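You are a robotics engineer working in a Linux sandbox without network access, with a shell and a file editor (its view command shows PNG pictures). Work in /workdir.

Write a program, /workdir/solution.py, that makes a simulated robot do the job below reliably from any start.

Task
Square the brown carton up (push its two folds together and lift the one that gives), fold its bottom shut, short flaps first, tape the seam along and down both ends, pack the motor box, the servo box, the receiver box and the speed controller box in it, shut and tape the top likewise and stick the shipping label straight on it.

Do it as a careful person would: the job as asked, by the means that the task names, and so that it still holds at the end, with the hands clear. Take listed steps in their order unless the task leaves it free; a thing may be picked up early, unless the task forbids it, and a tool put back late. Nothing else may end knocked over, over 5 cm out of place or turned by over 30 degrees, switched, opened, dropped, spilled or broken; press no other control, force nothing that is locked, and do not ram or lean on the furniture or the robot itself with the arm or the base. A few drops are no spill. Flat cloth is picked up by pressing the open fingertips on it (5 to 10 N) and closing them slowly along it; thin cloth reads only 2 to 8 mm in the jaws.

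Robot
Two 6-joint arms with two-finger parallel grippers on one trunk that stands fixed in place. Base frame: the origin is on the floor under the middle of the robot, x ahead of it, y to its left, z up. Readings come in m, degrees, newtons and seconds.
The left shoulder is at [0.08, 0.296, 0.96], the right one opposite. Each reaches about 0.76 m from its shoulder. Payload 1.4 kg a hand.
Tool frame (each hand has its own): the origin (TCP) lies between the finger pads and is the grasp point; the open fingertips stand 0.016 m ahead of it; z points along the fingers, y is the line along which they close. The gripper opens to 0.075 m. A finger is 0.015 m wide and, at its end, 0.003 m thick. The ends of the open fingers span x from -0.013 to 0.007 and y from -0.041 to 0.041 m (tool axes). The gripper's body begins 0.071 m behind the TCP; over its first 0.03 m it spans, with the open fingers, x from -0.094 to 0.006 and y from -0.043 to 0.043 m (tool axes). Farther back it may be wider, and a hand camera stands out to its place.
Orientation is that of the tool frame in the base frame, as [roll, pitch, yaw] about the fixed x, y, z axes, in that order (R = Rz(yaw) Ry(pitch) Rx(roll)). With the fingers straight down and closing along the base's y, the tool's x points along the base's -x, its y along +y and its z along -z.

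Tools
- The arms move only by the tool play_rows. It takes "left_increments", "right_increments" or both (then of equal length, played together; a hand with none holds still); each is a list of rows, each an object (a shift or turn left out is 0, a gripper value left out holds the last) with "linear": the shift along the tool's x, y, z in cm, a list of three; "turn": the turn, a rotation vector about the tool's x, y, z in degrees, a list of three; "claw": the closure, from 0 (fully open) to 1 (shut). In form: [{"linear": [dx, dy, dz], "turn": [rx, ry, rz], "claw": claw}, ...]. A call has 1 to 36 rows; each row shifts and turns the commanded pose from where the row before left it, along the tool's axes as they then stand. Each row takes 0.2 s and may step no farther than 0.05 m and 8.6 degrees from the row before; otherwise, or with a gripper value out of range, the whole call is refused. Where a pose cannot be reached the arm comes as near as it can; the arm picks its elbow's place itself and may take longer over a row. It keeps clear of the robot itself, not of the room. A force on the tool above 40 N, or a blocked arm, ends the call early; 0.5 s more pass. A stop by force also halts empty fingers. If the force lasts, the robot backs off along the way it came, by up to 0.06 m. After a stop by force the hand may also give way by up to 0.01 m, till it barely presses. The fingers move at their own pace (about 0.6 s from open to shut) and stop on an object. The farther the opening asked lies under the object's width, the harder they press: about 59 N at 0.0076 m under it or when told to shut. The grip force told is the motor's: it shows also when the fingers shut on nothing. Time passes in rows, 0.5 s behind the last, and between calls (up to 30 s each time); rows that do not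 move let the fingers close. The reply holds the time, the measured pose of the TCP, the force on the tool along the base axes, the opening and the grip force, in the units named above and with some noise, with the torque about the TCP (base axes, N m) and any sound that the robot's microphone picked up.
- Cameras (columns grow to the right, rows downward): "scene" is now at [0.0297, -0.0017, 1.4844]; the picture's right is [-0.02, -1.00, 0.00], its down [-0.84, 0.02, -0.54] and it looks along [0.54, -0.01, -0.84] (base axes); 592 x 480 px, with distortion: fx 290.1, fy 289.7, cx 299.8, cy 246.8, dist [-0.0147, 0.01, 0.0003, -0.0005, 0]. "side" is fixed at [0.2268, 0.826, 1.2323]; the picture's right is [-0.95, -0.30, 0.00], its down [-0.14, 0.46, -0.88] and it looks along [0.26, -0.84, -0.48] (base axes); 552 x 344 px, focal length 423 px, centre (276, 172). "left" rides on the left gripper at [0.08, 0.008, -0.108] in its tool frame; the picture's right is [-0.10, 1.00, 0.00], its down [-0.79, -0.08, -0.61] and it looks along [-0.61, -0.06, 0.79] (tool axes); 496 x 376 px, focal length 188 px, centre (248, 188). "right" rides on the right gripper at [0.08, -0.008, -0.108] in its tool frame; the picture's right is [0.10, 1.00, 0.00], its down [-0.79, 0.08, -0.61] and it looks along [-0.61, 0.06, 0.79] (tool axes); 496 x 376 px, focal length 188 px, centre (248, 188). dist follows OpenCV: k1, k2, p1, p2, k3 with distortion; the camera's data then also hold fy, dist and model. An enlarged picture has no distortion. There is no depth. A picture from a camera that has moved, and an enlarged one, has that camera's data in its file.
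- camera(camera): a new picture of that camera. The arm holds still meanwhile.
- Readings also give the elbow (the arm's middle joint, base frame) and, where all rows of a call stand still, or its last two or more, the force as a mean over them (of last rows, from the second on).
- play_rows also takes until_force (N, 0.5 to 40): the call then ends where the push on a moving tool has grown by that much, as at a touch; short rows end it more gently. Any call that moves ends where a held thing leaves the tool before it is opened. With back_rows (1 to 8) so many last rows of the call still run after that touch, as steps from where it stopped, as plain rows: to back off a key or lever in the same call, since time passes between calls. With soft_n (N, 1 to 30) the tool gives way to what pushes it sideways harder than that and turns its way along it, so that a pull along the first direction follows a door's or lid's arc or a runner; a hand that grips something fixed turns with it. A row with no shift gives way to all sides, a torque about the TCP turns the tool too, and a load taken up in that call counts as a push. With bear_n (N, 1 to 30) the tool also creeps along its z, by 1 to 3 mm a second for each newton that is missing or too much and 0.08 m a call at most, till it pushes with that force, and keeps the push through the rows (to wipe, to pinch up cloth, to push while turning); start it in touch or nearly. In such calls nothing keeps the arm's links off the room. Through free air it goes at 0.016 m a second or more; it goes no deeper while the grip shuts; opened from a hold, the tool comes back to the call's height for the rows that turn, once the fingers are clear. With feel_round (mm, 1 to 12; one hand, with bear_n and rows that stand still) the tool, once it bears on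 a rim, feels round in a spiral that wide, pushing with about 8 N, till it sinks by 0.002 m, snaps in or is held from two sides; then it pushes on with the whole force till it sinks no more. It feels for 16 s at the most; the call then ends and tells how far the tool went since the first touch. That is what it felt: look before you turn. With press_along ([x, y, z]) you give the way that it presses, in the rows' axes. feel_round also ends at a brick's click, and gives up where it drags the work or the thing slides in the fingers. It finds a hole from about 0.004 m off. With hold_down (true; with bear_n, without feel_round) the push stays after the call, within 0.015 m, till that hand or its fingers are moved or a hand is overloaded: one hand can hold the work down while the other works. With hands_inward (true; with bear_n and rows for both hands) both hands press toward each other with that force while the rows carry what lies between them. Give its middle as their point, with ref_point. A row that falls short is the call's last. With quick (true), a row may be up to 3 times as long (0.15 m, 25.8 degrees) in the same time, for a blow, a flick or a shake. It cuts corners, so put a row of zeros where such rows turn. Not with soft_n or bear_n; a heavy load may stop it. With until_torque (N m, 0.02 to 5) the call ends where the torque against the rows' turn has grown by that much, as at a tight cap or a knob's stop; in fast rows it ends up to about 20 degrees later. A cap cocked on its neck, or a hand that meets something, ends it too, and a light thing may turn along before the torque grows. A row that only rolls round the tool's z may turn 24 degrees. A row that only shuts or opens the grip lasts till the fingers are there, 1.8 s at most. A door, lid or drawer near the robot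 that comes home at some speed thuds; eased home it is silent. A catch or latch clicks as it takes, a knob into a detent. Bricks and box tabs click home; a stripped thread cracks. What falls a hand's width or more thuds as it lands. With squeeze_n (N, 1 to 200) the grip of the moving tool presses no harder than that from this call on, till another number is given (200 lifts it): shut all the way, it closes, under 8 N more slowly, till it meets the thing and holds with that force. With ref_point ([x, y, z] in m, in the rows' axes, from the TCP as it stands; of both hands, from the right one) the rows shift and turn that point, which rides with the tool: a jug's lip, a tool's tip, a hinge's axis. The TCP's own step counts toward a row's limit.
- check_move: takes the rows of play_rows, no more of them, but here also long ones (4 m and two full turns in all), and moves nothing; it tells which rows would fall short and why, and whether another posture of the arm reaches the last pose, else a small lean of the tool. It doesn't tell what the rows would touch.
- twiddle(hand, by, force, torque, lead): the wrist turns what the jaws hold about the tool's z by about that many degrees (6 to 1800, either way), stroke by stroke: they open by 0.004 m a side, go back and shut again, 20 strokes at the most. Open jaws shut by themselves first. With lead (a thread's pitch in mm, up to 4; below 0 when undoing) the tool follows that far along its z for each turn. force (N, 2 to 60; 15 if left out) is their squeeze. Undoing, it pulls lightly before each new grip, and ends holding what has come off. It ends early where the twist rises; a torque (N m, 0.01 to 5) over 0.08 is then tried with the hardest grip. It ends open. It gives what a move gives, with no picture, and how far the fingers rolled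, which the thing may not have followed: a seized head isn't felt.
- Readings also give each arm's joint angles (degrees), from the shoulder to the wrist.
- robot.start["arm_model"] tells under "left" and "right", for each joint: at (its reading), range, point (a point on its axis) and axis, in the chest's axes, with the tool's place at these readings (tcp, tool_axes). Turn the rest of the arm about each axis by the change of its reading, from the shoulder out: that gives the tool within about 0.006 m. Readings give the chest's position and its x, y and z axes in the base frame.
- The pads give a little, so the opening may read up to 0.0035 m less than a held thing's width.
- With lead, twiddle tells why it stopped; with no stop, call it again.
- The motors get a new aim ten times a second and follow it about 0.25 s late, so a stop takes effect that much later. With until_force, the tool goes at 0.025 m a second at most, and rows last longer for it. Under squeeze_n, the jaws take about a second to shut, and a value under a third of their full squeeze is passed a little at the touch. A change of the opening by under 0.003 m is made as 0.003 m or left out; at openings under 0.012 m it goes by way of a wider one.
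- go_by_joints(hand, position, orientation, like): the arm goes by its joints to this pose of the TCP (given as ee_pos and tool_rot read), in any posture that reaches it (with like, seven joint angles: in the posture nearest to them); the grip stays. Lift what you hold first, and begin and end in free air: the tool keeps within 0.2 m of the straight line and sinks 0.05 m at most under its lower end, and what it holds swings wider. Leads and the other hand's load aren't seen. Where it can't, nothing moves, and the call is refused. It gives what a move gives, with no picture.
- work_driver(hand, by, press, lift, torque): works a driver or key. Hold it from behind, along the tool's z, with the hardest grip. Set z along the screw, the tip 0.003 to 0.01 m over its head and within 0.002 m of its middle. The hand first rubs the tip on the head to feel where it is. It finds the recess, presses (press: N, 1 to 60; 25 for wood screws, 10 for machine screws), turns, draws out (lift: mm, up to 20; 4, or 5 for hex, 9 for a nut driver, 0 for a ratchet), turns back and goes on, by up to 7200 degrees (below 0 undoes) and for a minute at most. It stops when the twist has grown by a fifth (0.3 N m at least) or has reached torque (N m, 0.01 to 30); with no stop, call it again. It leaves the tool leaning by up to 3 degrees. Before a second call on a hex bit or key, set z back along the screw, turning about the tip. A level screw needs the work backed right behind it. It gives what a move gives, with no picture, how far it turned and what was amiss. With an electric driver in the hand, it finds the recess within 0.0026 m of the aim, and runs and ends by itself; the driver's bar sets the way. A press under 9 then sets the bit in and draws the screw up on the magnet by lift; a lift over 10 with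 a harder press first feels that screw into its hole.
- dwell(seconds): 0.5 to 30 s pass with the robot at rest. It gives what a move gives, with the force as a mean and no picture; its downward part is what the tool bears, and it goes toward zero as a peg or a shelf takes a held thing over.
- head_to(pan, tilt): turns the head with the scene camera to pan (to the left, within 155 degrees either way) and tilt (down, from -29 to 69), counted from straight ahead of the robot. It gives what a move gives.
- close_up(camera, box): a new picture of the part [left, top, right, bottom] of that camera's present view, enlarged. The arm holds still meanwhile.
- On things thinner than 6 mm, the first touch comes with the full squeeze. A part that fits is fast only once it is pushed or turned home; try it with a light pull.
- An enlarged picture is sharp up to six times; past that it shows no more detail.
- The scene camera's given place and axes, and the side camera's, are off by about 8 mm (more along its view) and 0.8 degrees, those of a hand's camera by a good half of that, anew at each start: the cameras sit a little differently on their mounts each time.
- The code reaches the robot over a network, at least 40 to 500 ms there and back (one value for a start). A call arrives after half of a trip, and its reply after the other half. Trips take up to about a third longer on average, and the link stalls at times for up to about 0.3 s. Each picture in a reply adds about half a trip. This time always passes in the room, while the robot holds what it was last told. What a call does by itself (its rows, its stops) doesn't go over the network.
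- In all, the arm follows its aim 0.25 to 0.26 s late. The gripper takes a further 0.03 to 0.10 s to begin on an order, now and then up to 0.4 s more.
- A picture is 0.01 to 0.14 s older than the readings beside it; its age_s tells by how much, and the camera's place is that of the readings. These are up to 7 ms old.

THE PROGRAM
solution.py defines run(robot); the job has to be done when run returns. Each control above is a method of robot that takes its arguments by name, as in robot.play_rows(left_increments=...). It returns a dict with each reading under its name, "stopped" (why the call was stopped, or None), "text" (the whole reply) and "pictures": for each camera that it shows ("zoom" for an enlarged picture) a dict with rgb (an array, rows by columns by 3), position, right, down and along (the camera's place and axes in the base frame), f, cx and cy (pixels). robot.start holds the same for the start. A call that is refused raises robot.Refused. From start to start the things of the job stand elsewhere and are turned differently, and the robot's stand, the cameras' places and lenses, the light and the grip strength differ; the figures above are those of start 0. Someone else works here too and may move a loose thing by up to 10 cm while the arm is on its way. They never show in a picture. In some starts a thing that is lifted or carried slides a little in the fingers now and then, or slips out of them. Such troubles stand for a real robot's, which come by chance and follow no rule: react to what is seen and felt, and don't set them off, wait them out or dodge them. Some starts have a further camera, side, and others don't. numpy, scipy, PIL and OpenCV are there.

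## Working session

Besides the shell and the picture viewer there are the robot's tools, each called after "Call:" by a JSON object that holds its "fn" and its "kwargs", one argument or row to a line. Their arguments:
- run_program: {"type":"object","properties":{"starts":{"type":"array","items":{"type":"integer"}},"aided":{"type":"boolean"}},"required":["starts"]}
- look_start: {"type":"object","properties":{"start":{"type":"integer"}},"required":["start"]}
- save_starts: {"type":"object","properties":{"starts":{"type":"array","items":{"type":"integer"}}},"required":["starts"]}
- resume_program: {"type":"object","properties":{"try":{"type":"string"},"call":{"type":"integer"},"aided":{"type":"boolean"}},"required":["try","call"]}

Start 0 reads:
clock: 0.0
left_ee_pos: [0.321, 0.2317, 1.0123]
left_tool_rot: [179.9, 0.2, 179.9]
left_contact_force: [0.9, 0.5, 0.0]
left_torque: [0.02, -0.01, 0.01]
left_finger_gap: 0.075
left_gripper_force: 0.1
left_joint angles: [12.7, 9.0, 0.0, 87.4, 83.4, 90.1, 12.6]
left_elbow: [0.12, 0.2861, 1.221]
right_ee_pos: [0.2884, -0.4184, 0.9791]
right_tool_rot: [-179.5, 0.0, 179.9]
right_contact_force: [-0.4, 0.1, 0.1]
right_torque: [-0.03, 0.03, -0.03]
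right_finger_gap: 0.075
right_gripper_force: 0.1
right_joint angles: [-23.3, 5.3, 0.0, 99.3, 75.3, 90.4, -23.2]
right_elbow: [0.1009, -0.3171, 1.2229]
chest position: [-0.0, 0.0002, 0.96]
chest axes: [[1.0, -0.0002, 0.0], [0.0002, 1.0, 0.0], [0.0, 0.0, 1.0]]
head pan, tilt: [-1.2, 57.0]
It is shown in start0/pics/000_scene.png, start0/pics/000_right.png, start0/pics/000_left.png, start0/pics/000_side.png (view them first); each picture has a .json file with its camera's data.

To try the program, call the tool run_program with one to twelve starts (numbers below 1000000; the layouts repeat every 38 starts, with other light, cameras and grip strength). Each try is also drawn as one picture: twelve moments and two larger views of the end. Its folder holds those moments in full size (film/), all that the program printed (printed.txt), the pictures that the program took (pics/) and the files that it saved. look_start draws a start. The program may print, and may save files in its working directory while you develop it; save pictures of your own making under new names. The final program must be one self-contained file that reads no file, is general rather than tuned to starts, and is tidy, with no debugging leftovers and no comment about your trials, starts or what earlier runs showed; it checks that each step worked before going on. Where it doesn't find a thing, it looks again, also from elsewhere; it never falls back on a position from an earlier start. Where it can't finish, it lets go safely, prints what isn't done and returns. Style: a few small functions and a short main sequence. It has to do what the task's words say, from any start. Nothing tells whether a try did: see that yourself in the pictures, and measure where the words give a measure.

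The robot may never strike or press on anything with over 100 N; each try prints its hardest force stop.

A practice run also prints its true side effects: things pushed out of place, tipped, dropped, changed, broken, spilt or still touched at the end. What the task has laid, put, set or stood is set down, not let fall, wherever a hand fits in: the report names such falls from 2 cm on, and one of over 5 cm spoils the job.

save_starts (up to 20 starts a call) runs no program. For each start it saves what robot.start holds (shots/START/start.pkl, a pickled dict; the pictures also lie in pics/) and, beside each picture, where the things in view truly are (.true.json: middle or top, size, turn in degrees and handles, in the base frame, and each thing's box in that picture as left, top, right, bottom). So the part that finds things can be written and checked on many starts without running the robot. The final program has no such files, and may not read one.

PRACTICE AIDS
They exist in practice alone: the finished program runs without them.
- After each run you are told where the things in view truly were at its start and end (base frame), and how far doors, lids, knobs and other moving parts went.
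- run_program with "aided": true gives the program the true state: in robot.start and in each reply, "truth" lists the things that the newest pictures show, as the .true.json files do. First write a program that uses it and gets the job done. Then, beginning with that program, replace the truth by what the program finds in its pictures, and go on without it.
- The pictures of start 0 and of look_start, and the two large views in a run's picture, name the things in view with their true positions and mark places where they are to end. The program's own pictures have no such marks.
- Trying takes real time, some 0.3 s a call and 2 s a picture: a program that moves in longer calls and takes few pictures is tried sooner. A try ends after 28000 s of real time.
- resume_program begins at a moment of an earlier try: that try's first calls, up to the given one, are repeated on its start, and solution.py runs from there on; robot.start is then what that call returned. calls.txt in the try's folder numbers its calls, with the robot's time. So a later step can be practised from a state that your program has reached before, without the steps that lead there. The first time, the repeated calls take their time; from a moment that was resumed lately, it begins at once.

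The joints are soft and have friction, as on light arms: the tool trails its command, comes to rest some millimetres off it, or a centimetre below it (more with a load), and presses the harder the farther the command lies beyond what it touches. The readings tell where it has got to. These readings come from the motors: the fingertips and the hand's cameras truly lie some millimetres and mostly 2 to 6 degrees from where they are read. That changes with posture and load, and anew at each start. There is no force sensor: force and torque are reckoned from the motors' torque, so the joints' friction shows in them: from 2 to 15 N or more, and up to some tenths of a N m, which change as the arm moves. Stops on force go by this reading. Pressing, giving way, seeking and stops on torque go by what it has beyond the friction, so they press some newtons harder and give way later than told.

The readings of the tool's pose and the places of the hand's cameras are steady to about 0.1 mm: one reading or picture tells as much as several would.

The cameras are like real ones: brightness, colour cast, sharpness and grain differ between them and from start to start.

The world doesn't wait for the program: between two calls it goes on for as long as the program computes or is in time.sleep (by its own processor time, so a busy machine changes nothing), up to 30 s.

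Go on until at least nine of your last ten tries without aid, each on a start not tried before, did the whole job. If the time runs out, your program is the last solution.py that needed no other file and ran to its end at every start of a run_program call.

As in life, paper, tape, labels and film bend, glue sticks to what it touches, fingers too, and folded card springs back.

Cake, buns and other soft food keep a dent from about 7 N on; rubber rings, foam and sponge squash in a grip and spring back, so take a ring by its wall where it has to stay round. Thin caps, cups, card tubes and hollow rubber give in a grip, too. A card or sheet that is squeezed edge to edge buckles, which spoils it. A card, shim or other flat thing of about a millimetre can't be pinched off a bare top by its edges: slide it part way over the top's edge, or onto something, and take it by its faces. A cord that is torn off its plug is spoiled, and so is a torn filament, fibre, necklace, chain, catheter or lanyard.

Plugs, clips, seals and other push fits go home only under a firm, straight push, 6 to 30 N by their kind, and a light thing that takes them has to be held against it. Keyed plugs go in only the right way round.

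```bash
cd /workdir; ls -laR . | head -50; nproc; free -g; python3 -V
```

```text
.:
total 16
drwxr-xr-x  4 agent agent 4096 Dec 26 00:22 .
drwxr-xr-x 22 root  root  4096 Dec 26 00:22 ..
drwxr-xr-x  2 agent agent 4096 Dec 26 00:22 pics
drwxr-xr-x  3 agent agent 4096 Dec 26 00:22 start0

./pics:
total 8
drwxr-xr-x 2 agent agent 4096 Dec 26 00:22 .
drwxr-xr-x 4 agent agent 4096 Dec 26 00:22 ..

./start0:
total 12
drwxr-xr-x 3 agent agent 4096 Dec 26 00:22 .
drwxr-xr-x 4 agent agent 4096 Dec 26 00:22 ..
drwxr-xr-x 2 agent agent 4096 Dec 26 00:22 pics

./start0/pics:
total 1364
drwxr-xr-x 2 agent agent   4096 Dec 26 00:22 .
drwxr-xr-x 3 agent agent   4096 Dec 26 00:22 ..
-rw-r--r-- 1 agent agent    197 Jan  1  1970 000_left.json
-rw-r--r-- 1 agent agent 337449 Jan  1  1970 000_left.png
-rw-r--r-- 1 agent agent    199 Jan  1  1970 000_right.json
-rw-r--r-- 1 agent agent 286303 Jan  1  1970 000_right.png
-rw-r--r-- 1 agent agent    277 Jan  1  1970 000_scene.json
-rw-r--r-- 1 agent agent 435028 Jan  1  1970 000_scene.png
-rw-r--r-- 1 agent agent    198 Jan  1  1970 000_side.json
-rw-r--r-- 1 agent agent 306294 Jan  1  1970 000_side.png
2
               total        used        free      shared  buff/cache   available
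Mem:               3           0           3           0           0           3
Swap:              0           0           0
Python 3.13.15
```

View /workdir/start0/pics/000_scene.png

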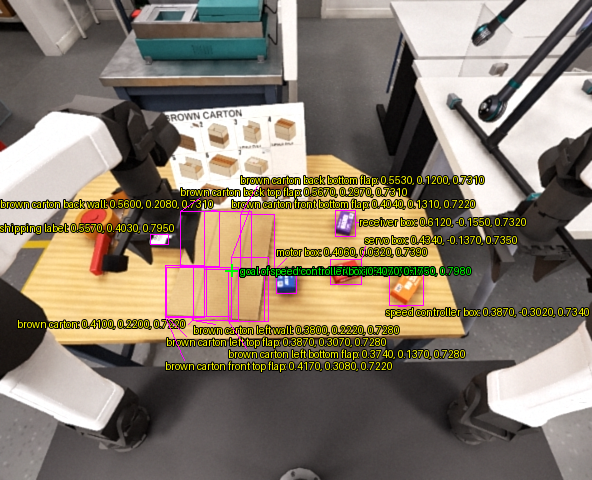

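View /workdir/start0/pics/000_right.png

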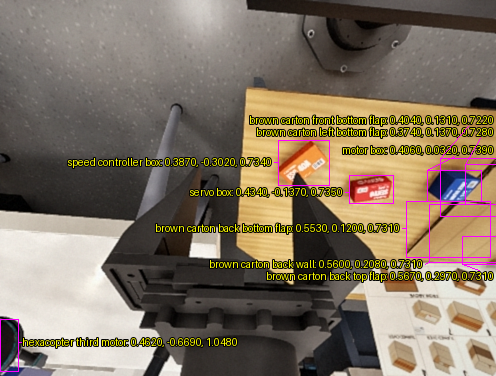

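View /workdir/start0/pics/000_left.png

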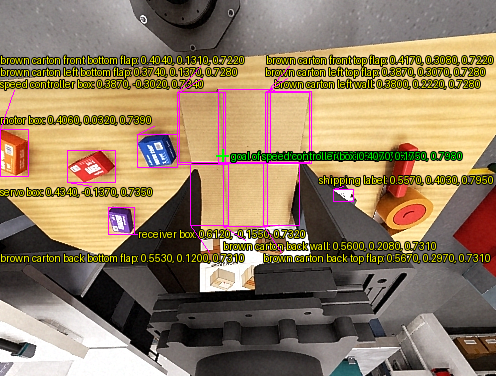

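View /workdir/start0/pics/000_side.png

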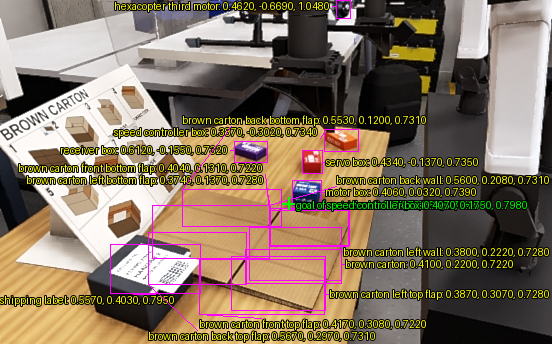

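Call:
{"fn": "save_starts", "kwargs": {
  "starts": [0,1,2,3,4,5,6,7,8,9,10,11,12,13,14,15,16,17,18,19]
}}

```text
shots/0: start.pkl, pics/000_scene.true.json, pics/000_right.true.json, pics/000_left.true.json, pics/000_side.true.json
shots/1: start.pkl, pics/000_scene.true.json, pics/000_right.true.json, pics/000_left.true.json, pics/000_side.true.json
shots/2: start.pkl, pics/000_scene.true.json, pics/000_right.true.json, pics/000_left.true.json, pics/000_side.true.json
shots/3: start.pkl, pics/000_scene.true.json, pics/000_right.true.json, pics/000_left.true.json, pics/000_side.true.json
shots/4: start.pkl, pics/000_scene.true.json, pics/000_right.true.json, pics/000_left.true.json, pics/000_side.true.json
shots/5: start.pkl, pics/000_scene.true.json, pics/000_right.true.json, pics/000_left.true.json, pics/000_side.true.json
shots/6: start.pkl, pics/000_scene.true.json, pics/000_right.true.json, pics/000_left.true.json, pics/000_side.true.json
shots/7: start.pkl, pics/000_scene.true.json, pics/000_right.true.json, pics/000_left.true.json, pics/000_side.true.json
shots/8: start.pkl, pics/000_scene.true.json, pics/000_right.true.json, pics/000_left.true.json, pics/000_side.true.json
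shots/9: start.pkl, pics/000_scene.true.json, pics/000_right.true.json, pics/000_left.true.json, pics/000_side.true.json
shots/10: start.pkl, pics/000_scene.true.json, pics/000_right.true.json, pics/000_left.true.json, pics/000_side.true.json
shots/11: start.pkl, pics/000_scene.true.json, pics/000_right.true.json, pics/000_left.true.json, pics/000_side.true.json
shots/12: start.pkl, pics/000_scene.true.json, pics/000_right.true.json, pics/000_left.true.json, pics/000_side.true.json
shots/13: start.pkl, pics/000_scene.true.json, pics/000_right.true.json, pics/000_left.true.json, pics/000_side.true.json
shots/14: start.pkl, pics/000_scene.true.json, pics/000_right.true.json, pics/000_left.true.json, pics/000_side.true.json
shots/15: start.pkl, pics/000_scene.true.json, pics/000_right.true.json, pics/000_left.true.json, pics/000_side.true.json
shots/16: start.pkl, pics/000_scene.true.json, pics/000_right.true.json, pics/000_left.true.json, pics/000_side.true.json
shots/17: start.pkl, pics/000_scene.true.json, pics/000_right.true.json, pics/000_left.true.json, pics/000_side.true.json
shots/18: start.pkl, pics/000_scene.true.json, pics/000_right.true.json, pics/000_left.true.json, pics/000_side.true.json
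shots/19: start.pkl, pics/000_scene.true.json, pics/000_right.true.json, pics/000_left.true.json, pics/000_side.true.json
```

```bash
cd /workdir; cat start0/pics/*.json
```

```text
{"position": [0.2419, 0.2394, 1.121], "right": [0.1002, 0.995, 0.0037], "down": [0.7844, -0.0813, 0.6149], "along": [0.6121, -0.0586, -0.7886], "f": 188.3, "cx": 248.0, "cy": 188.0, "age_s": 0.098}{"position": [0.208, -0.4255, 1.0856], "right": [-0.0956, 0.9954, -0.0067], "down": [0.7865, 0.0797, 0.6124], "along": [0.6101, 0.0533, -0.7905], "f": 188.3, "cx": 248.0, "cy": 188.0, "age_s": 0.103}{"position": [0.0297, -0.0017, 1.4844], "right": [-0.0216, -0.9998, 0.0], "down": [-0.8386, 0.0181, -0.5445], "along": [0.5444, -0.0118, -0.8388], "f": 290.1, "cx": 299.8, "cy": 246.8, "fy": 289.7, "dist": [-0.0147, 0.01, 0.0003, -0.0005, 0], "model": "radial", "age_s": 0.079}{"position": [0.2268, 0.826, 1.2323], "right": [-0.9546, -0.2978, 0.0], "down": [-0.1425, 0.4567, -0.8782], "along": [0.2615, -0.8383, -0.4784], "f": 422.6, "cx": 276.0, "cy": 172.0, "age_s": 0.098}
```

```bash
cd /workdir; ls -R shots/0; cat shots/0/pics/000_scene.true.json | python3 -m json.tool --compact | head -c 8000; echo; python3 -c "
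import pickle
s=pickle.load(open('shots/0/start.pkl','rb'))
for k,v in s.items():
    if k=='pictures':
        for c,p in v.items(): print(c,{a:(b if a!='rgb' else b.shape) for a,b in p.items()})
    else: print(k,':',v)
"
```

```text
shots/0:
pics
start.pkl

shots/0/pics:
000_left.json
000_left.png
000_left.true.json
000_right.json
000_right.png
000_right.true.json
000_scene.json
000_scene.png
000_scene.true.json
000_side.json
000_side.png
000_side.true.json
{"time_s":0.0,"things":[{"name":"brown carton","centre":[0.41,0.22,0.722],"size":[0.21,0.101,0.004],"yaw":-4.0,"tilt":0,"foot_top_z":[0.72,0.723],"box":[192,316,231,320]},{"name":"motor box","centre":[0.406,0.032,0.739],"size":[0.056,0.052,0.038],"yaw":-177.0,"tilt":0,"foot_top_z":[0.72,0.758],"box":[276,268,296,293]},{"name":"brown carton inside","top":[0.407,0.175,0.798],"size":[0.198,0.138],"yaw":-4.0},{"name":"servo box","centre":[0.434,-0.137,0.735],"size":[0.075,0.045,0.03],"yaw":-73.0,"tilt":0,"foot_top_z":[0.72,0.75],"box":[330,259,361,284]},{"name":"receiver box","centre":[0.612,-0.155,0.732],"size":[0.08,0.048,0.024],"yaw":-17.0,"tilt":0,"foot_top_z":[0.72,0.744],"box":[335,210,355,236]},{"name":"speed controller box","centre":[0.387,-0.302,0.734],"size":[0.09,0.05,0.028],"yaw":140.0,"tilt":0,"foot_top_z":[0.72,0.748],"box":[389,268,423,305]},{"name":"shipping label","centre":[0.557,0.403,0.795],"size":[0.076,0.114,0.0],"yaw":-95.0,"tilt":0,"foot_top_z":[0.794,0.796],"box":[150,234,168,244]},{"name":"brown carton left wall","centre":[0.38,0.222,0.728],"moves":"turns","axis":[-0.08,-1.0,0.0],"pivot":[0.455,0.216,0.729],"now":2.0,"shut_open":[90.0,0.0],"box":[193,267,238,320]},{"name":"brown carton left top flap","centre":[0.387,0.307,0.728],"handles":[[0.389,0.337,0.728]],"moves":"turns","axis":[-1.0,0.08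,-0.03],"pivot":[0.384,0.269,0.728],"now":0.0,"shut_open":[90.0,0.0],"box":[166,267,206,316]},{"name":"brown carton left bottom flap","centre":[0.374,0.137,0.728],"handles":[[0.395,0.106,0.729]],"moves":"turns","axis":[1.0,-0.08,0.03],"pivot":[0.377,0.176,0.728],"now":0.0,"shut_open":[90.0,0.0],"box":[228,269,264,321]},{"name":"hexacopter third motor","centre":[0.462,-0.669,1.048],"moves":"turns","axis":[-0.84,0.47,0.28],"pivot":[0.468,-0.673,1.045],"now":-0.0,"shut_open":[0.0,360.0]},{"name":"brown carton front top flap","centre":[0.417,0.308,0.722],"handles":[[0.419,0.338,0.722]],"moves":"turns","axis":[1.0,-0.08,0.0],"pivot":[0.414,0.27,0.722],"now":0.0,"shut_open":[90.0,0.0],"box":[165,265,204,317]},{"name":"brown carton front bottom flap","centre":[0.404,0.131,0.722],"handles":[[0.367,0.104,0.722]],"moves":"turns","axis":[-1.0,0.08,0.0],"pivot":[0.406,0.169,0.722],"now":0.0,"shut_open":[90.0,0.0],"box":[231,257,268,321]},{"name":"brown carton back wall","centre":[0.56,0.208,0.731],"moves":"turns","axis":[-0.08,-1.0,0.0],"pivot":[0.664,0.2,0.729],"now":178.0,"shut_open":[90.0,0.0],"box":[204,211,251,269]},{"name":"brown carton back top flap","centre":[0.567,0.297,0.731],"handles":[[0.569,0.327,0.731]],"moves":"turns","axis":[-1.0,0.08,0.0],"pivot":[0.564,0.259,0.731],"now":0.0,"shut_open":[90.0,0.0],"box":[180,211,219,266]},{"name":"brown carton back bottom flap","centre":[0.553,0.12,0.731],"handles":[[0.585,0.088,0.731]],"moves":"turns","axis":[1.0,-0.08,0.0],"pivot":[0.556,0.158,0.731],"now":0.0,"shut_open":[90.0,0.0],"box":[240,214,274,269]}]}

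stopped : None
text : clock: 0.0
left_ee_pos: [0.321, 0.2317, 1.0123]
left_tool_rot: [179.9, 0.2, 179.9]
left_contact_force: [0.9, 0.5, 0.0]
left_torque: [0.02, -0.01, 0.01]
left_finger_gap: 0.075
left_gripper_force: 0.1
left_joint angles: [12.7, 9.0, 0.0, 87.4, 83.4, 90.1, 12.6]
left_elbow: [0.12, 0.2861, 1.221]
right_ee_pos: [0.2884, -0.4184, 0.9791]
right_tool_rot: [-179.5, 0.0, 179.9]
right_contact_force: [-0.4, 0.1, 0.1]
right_torque: [-0.03, 0.03, -0.03]
right_finger_gap: 0.075
right_gripper_force: 0.1
right_joint angles: [-23.3, 5.3, 0.0, 99.3, 75.3, 90.4, -23.2]
right_elbow: [0.1009, -0.3171, 1.2229]
chest position: [-0.0, 0.0002, 0.96]
chest axes: [[1.0, -0.0002, 0.0], [0.0002, 1.0, 0.0], [0.0, 0.0, 1.0]]
head pan, tilt: [-1.2, 57.0]
clock : 0.0
left_ee_pos : [0.321, 0.2317, 1.0123]
left_tool_rot : [179.9, 0.2, 179.9]
left_contact_force : [0.9, 0.5, 0.0]
left_torque : [0.02, -0.01, 0.01]
left_finger_gap : 0.075
left_gripper_force : 0.1
left_joint angles : [12.7, 9.0, 0.0, 87.4, 83.4, 90.1, 12.6]
left_elbow : [0.12, 0.2861, 1.221]
right_ee_pos : [0.2884, -0.4184, 0.9791]
right_tool_rot : [-179.5, 0.0, 179.9]
right_contact_force : [-0.4, 0.1, 0.1]
right_torque : [-0.03, 0.03, -0.03]
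right_finger_gap : 0.075
right_gripper_force : 0.1
right_joint angles : [-23.3, 5.3, 0.0, 99.3, 75.3, 90.4, -23.2]
right_elbow : [0.1009, -0.3171, 1.2229]
chest position : [-0.0, 0.0002, 0.96]
chest axes : [[1.0, -0.0002, 0.0], [0.0002, 1.0, 0.0], [0.0, 0.0, 1.0]]
head pan, tilt : [-1.2, 57.0]
scene {'position': array([ 0.0297, -0.0017,  1.4844]), 'right': array([-0.0216, -0.9998,  0.    ]), 'down': array([-0.8386,  0.0181, -0.5445]), 'along': array([ 0.5444, -0.0118, -0.8388]), 'f': 290.1, 'cx': 299.8, 'cy': 246.8, 'fy': 289.7, 'dist': array([-0.0147,  0.01  ,  0.0003, -0.0005,  0.    ]), 'model': 'radial', 'age_s': 0.079, 'rgb': (480, 592, 3)}
right {'position': array([ 0.208 , -0.4255,  1.0856]), 'right': array([-0.0956,  0.9954, -0.0067]), 'down': array([0.7865, 0.0797, 0.6124]), 'along': array([ 0.6101,  0.0533, -0.7905]), 'f': 188.3, 'cx': 248.0, 'cy': 188.0, 'age_s': 0.103, 'rgb': (376, 496, 3)}
left {'position': array([0.2419, 0.2394, 1.121 ]), 'right': array([0.1002, 0.995 , 0.0037]), 'down': array([ 0.7844, -0.0813,  0.6149]), 'along': array([ 0.6121, -0.0586, -0.7886]), 'f': 188.3, 'cx': 248.0, 'cy': 188.0, 'age_s': 0.098, 'rgb': (376, 496, 3)}
side {'position': array([0.2268, 0.826 , 1.2323]), 'right': array([-0.9546, -0.2978,  0.    ]), 'down': array([-0.1425,  0.4567, -0.8782]), 'along': array([ 0.2615, -0.8383, -0.4784]), 'f': 422.6, 'cx': 276.0, 'cy': 172.0, 'age_s': 0.098, 'rgb': (344, 552, 3)}
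arm_model : {'left': {'at': [12.73, 9.05, 0.0, 87.39, 83.38, 90.14, 12.63], 'range': [[-148.0, 173.0], [-88.0, 118.0], [0.0, 0.0], [2.0, 175.0], [-88.0, 88.0], [2.0, 178.0], [-118.0, 118.0]], 'point': [[0.06, 0.3, -0.0409], [0.0795, 0.2956, 0.0], [0.0795, 0.2956, 0.0], [0.12, 0.2864, 0.2607], [0.364, 0.2313, 0.2929], [0.4028, 0.2226, 0.219], [0.3644, 0.2313, 0.1836]], 'axis': [[0.0, 0.0, -1.0], [0.2204, 0.9754, 0.0], [0.0, 0.0, 0.0], [0.2204, 0.9754, 0.0], [0.2204, 0.9754, 0.0], [0.9754, -0.2204, 0.0031], [-0.0036, -0.0017, 1.0]], 'slides': [False, False, False, False, False, False, False], 'tcp': [0.3209, 0.2316, 0.0524], 'tool_axes': [[-1.0, 0.0017, -0.0036], [0.0017, 1.0, 0.0017], [0.0036, 0.0017, -1.0]]}, 'right': {'at': [-23.29, 5.26, 0.0, 99.27, 75.28, 90.42, -23.23], 'range': [[-148.0, 173.0], [-88.0, 118.0], [0.0, 0.0], [2.0, 175.0], [-88.0, 88.0], [2.0, 178.0], [-118.0, 118.0]], 'point': [[0.06, -0.3, -0.0409], [0.0784, -0.3079, 0.0], [0.0784, -0.3079, 0.0], [0.1006, -0.3174, 0.2629], [0.3323, -0.4172, 0.2595], [0.3688, -0.4329, 0.1857], [0.3325, -0.4176, 0.1502]], 'axis': [[0.0, 0.0, 1.0], [0.3953, 0.9185, 0.0], [0.0, 0.0, 0.0], [0.3953, 0.9185, 0.0], [0.3953, 0.9185, 0.0], [-0.9185, 0.3953, -0.0035], [0.0003, -0.0081, -1.0]], 'slides': [False, False, False, False, False, False, False], 'tcp': [0.2886, -0.4186, 0.0192], 'tool_axes': [[-1.0, 0.0009, -0.0003], [0.0009, 1.0, -0.0081], [0.0003, -0.0081, -1.0]]}}
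```

Call:
{"fn": "save_starts", "kwargs": {
  "starts": [20,21,22,23,24,25,26,27,28,29,30,31,32,33,34,35,36,37]
}}

```text
shots/20: start.pkl, pics/000_scene.true.json, pics/000_right.true.json, pics/000_left.true.json, pics/000_side.true.json
shots/21: start.pkl, pics/000_scene.true.json, pics/000_right.true.json, pics/000_left.true.json, pics/000_side.true.json
shots/22: start.pkl, pics/000_scene.true.json, pics/000_right.true.json, pics/000_left.true.json, pics/000_side.true.json
shots/23: start.pkl, pics/000_scene.true.json, pics/000_right.true.json, pics/000_left.true.json, pics/000_side.true.json
shots/24: start.pkl, pics/000_scene.true.json, pics/000_right.true.json, pics/000_left.true.json, pics/000_side.true.json
shots/25: start.pkl, pics/000_scene.true.json, pics/000_right.true.json, pics/000_left.true.json, pics/000_side.true.json
shots/26: start.pkl, pics/000_scene.true.json, pics/000_right.true.json, pics/000_left.true.json, pics/000_side.true.json
shots/27: start.pkl, pics/000_scene.true.json, pics/000_right.true.json, pics/000_left.true.json, pics/000_side.true.json
shots/28: start.pkl, pics/000_scene.true.json, pics/000_right.true.json, pics/000_left.true.json, pics/000_side.true.json
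shots/29: start.pkl, pics/000_scene.true.json, pics/000_right.true.json, pics/000_left.true.json, pics/000_side.true.json
shots/30: start.pkl, pics/000_scene.true.json, pics/000_right.true.json, pics/000_left.true.json, pics/000_side.true.json
shots/31: start.pkl, pics/000_scene.true.json, pics/000_right.true.json, pics/000_left.true.json, pics/000_side.true.json
shots/32: start.pkl, pics/000_scene.true.json, pics/000_right.true.json, pics/000_left.true.json, pics/000_side.true.json
shots/33: start.pkl, pics/000_scene.true.json, pics/000_right.true.json, pics/000_left.true.json, pics/000_side.true.json
shots/34: start.pkl, pics/000_scene.true.json, pics/000_right.true.json, pics/000_left.true.json, pics/000_side.true.json
shots/35: start.pkl, pics/000_scene.true.json, pics/000_right.true.json, pics/000_left.true.json, pics/000_side.true.json
shots/36: start.pkl, pics/000_scene.true.json, pics/000_right.true.json, pics/000_left.true.json, pics/000_side.true.json
shots/37: start.pkl, pics/000_scene.true.json, pics/000_right.true.json, pics/000_left.true.json, pics/000_side.true.json
```

```bash
cd /workdir; mkdir -p v tools; cat > tools/montage.py <<'E'
import sys
from PIL import Image, ImageDraw
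def montage(files,out,cols=3,scale=1.0,crop=None,labels=None):
    ims=[Image.open(f).convert('RGB') if isinstance(f,str) else f for f in files]
    if crop: ims=[i.crop(crop) for i in ims]
    ims=[i.resize((int(i.width*scale),int(i.height*scale)),Image.LANCZOS) for i in ims]
    w=max(i.width for i in ims);h=max(i.height for i in ims)
    rows=(len(ims)+cols-1)//cols
    M=Image.new('RGB',(w*cols,h*rows))
    for k,i in enumerate(ims):
        M.paste(i,((k%cols)*w,(k//cols)*h))
        t=labels[k] if labels else (files[k][-28:] if isinstance(files[k],str) else str(k))
        d=ImageDraw.Draw(M); d.rectangle([(k%cols)*w,(k//cols)*h,(k%cols)*w+6*len(t)+4,(k//cols)*h+12],fill='black'); d.text(((k%cols)*w+2,(k//cols)*h),t,fill='yellow')
    M.save(out)
if __name__=='__main__':
    montage(sys.argv[4:],sys.argv[1],int(sys.argv[2]),float(sys.argv[3]))
E
python3 - <<'E'
import sys; sys.path.insert(0,'tools')
from montage import montage
montage([f'shots/{i}/pics/000_scene.png' for i in range(12)],'v/a.png',3,1.0,(0,60,592,400))
montage([f'shots/{i}/pics/000_side.png' for i in range(0,4)],'v/b.png',2,1.6)
import json
for i in range(38):
    T={}
    for c in ['scene','left','right','side']:
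        try:
            for t in json.load(open(f'shots/{i}/pics/000_{c}.true.json'))['things']: T[t['name']]=t
        except FileNotFoundError: pass
    if i<3: print(list(T))
    def f(n):
        t=T.get(n); 
        return '-' if not t else f"{t['centre'][0]:.2f},{t['centre'][1]:.2f},{t['centre'][2]:.3f}/{t['yaw']:.0f}"
    print(i,T['brown carton']['size'],*[f(n) for n in ['brown carton','motor box','servo box','receiver box','speed controller box','shipping label']],[n for n in T if 'carton' not in n and 'box' not in n and 'label' not in n])
E
```

```text
['brown carton', 'motor box', 'brown carton inside', 'servo box', 'receiver box', 'speed controller box', 'shipping label', 'brown carton left wall', 'brown carton left top flap', 'brown carton left bottom flap', 'hexacopter third motor', 'brown carton front top flap', 'brown carton front bottom flap', 'brown carton back wall', 'brown carton back top flap', 'brown carton back bottom flap']
0 [0.21, 0.101, 0.004] 0.41,0.22,0.722/-4 0.41,0.03,0.739/-177 0.43,-0.14,0.735/-73 0.61,-0.15,0.732/-17 0.39,-0.30,0.734/140 0.56,0.40,0.795/-95 ['hexacopter third motor']
['brown carton', 'motor box', 'brown carton inside', 'servo box', 'receiver box', 'speed controller box', 'shipping label', 'hexacopter third motor', 'red tape gun']
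1 [0.21, 0.101, 0.004] 0.48,0.10,0.722/-60 0.39,-0.19,0.739/21 0.59,-0.18,0.735/65 0.71,-0.15,0.732/125 0.50,-0.31,0.734/29 0.67,0.35,0.795/-110 ['hexacopter third motor', 'red tape gun']
['motor box', 'brown carton inside', 'servo box', 'receiver box', 'speed controller box', 'shipping label', 'brown carton left bottom flap', 'brown carton front bottom flap', 'brown carton left wall', 'brown carton left top flap', 'brown carton back bottom flap', 'brown carton front top flap', 'brown carton back wall', 'label feeder', 'brown carton right bottom flap', 'brown carton right wall']
Traceback (most recent call last):
  File "<stdin>", line 16, in <module>
KeyError: 'brown carton'
```

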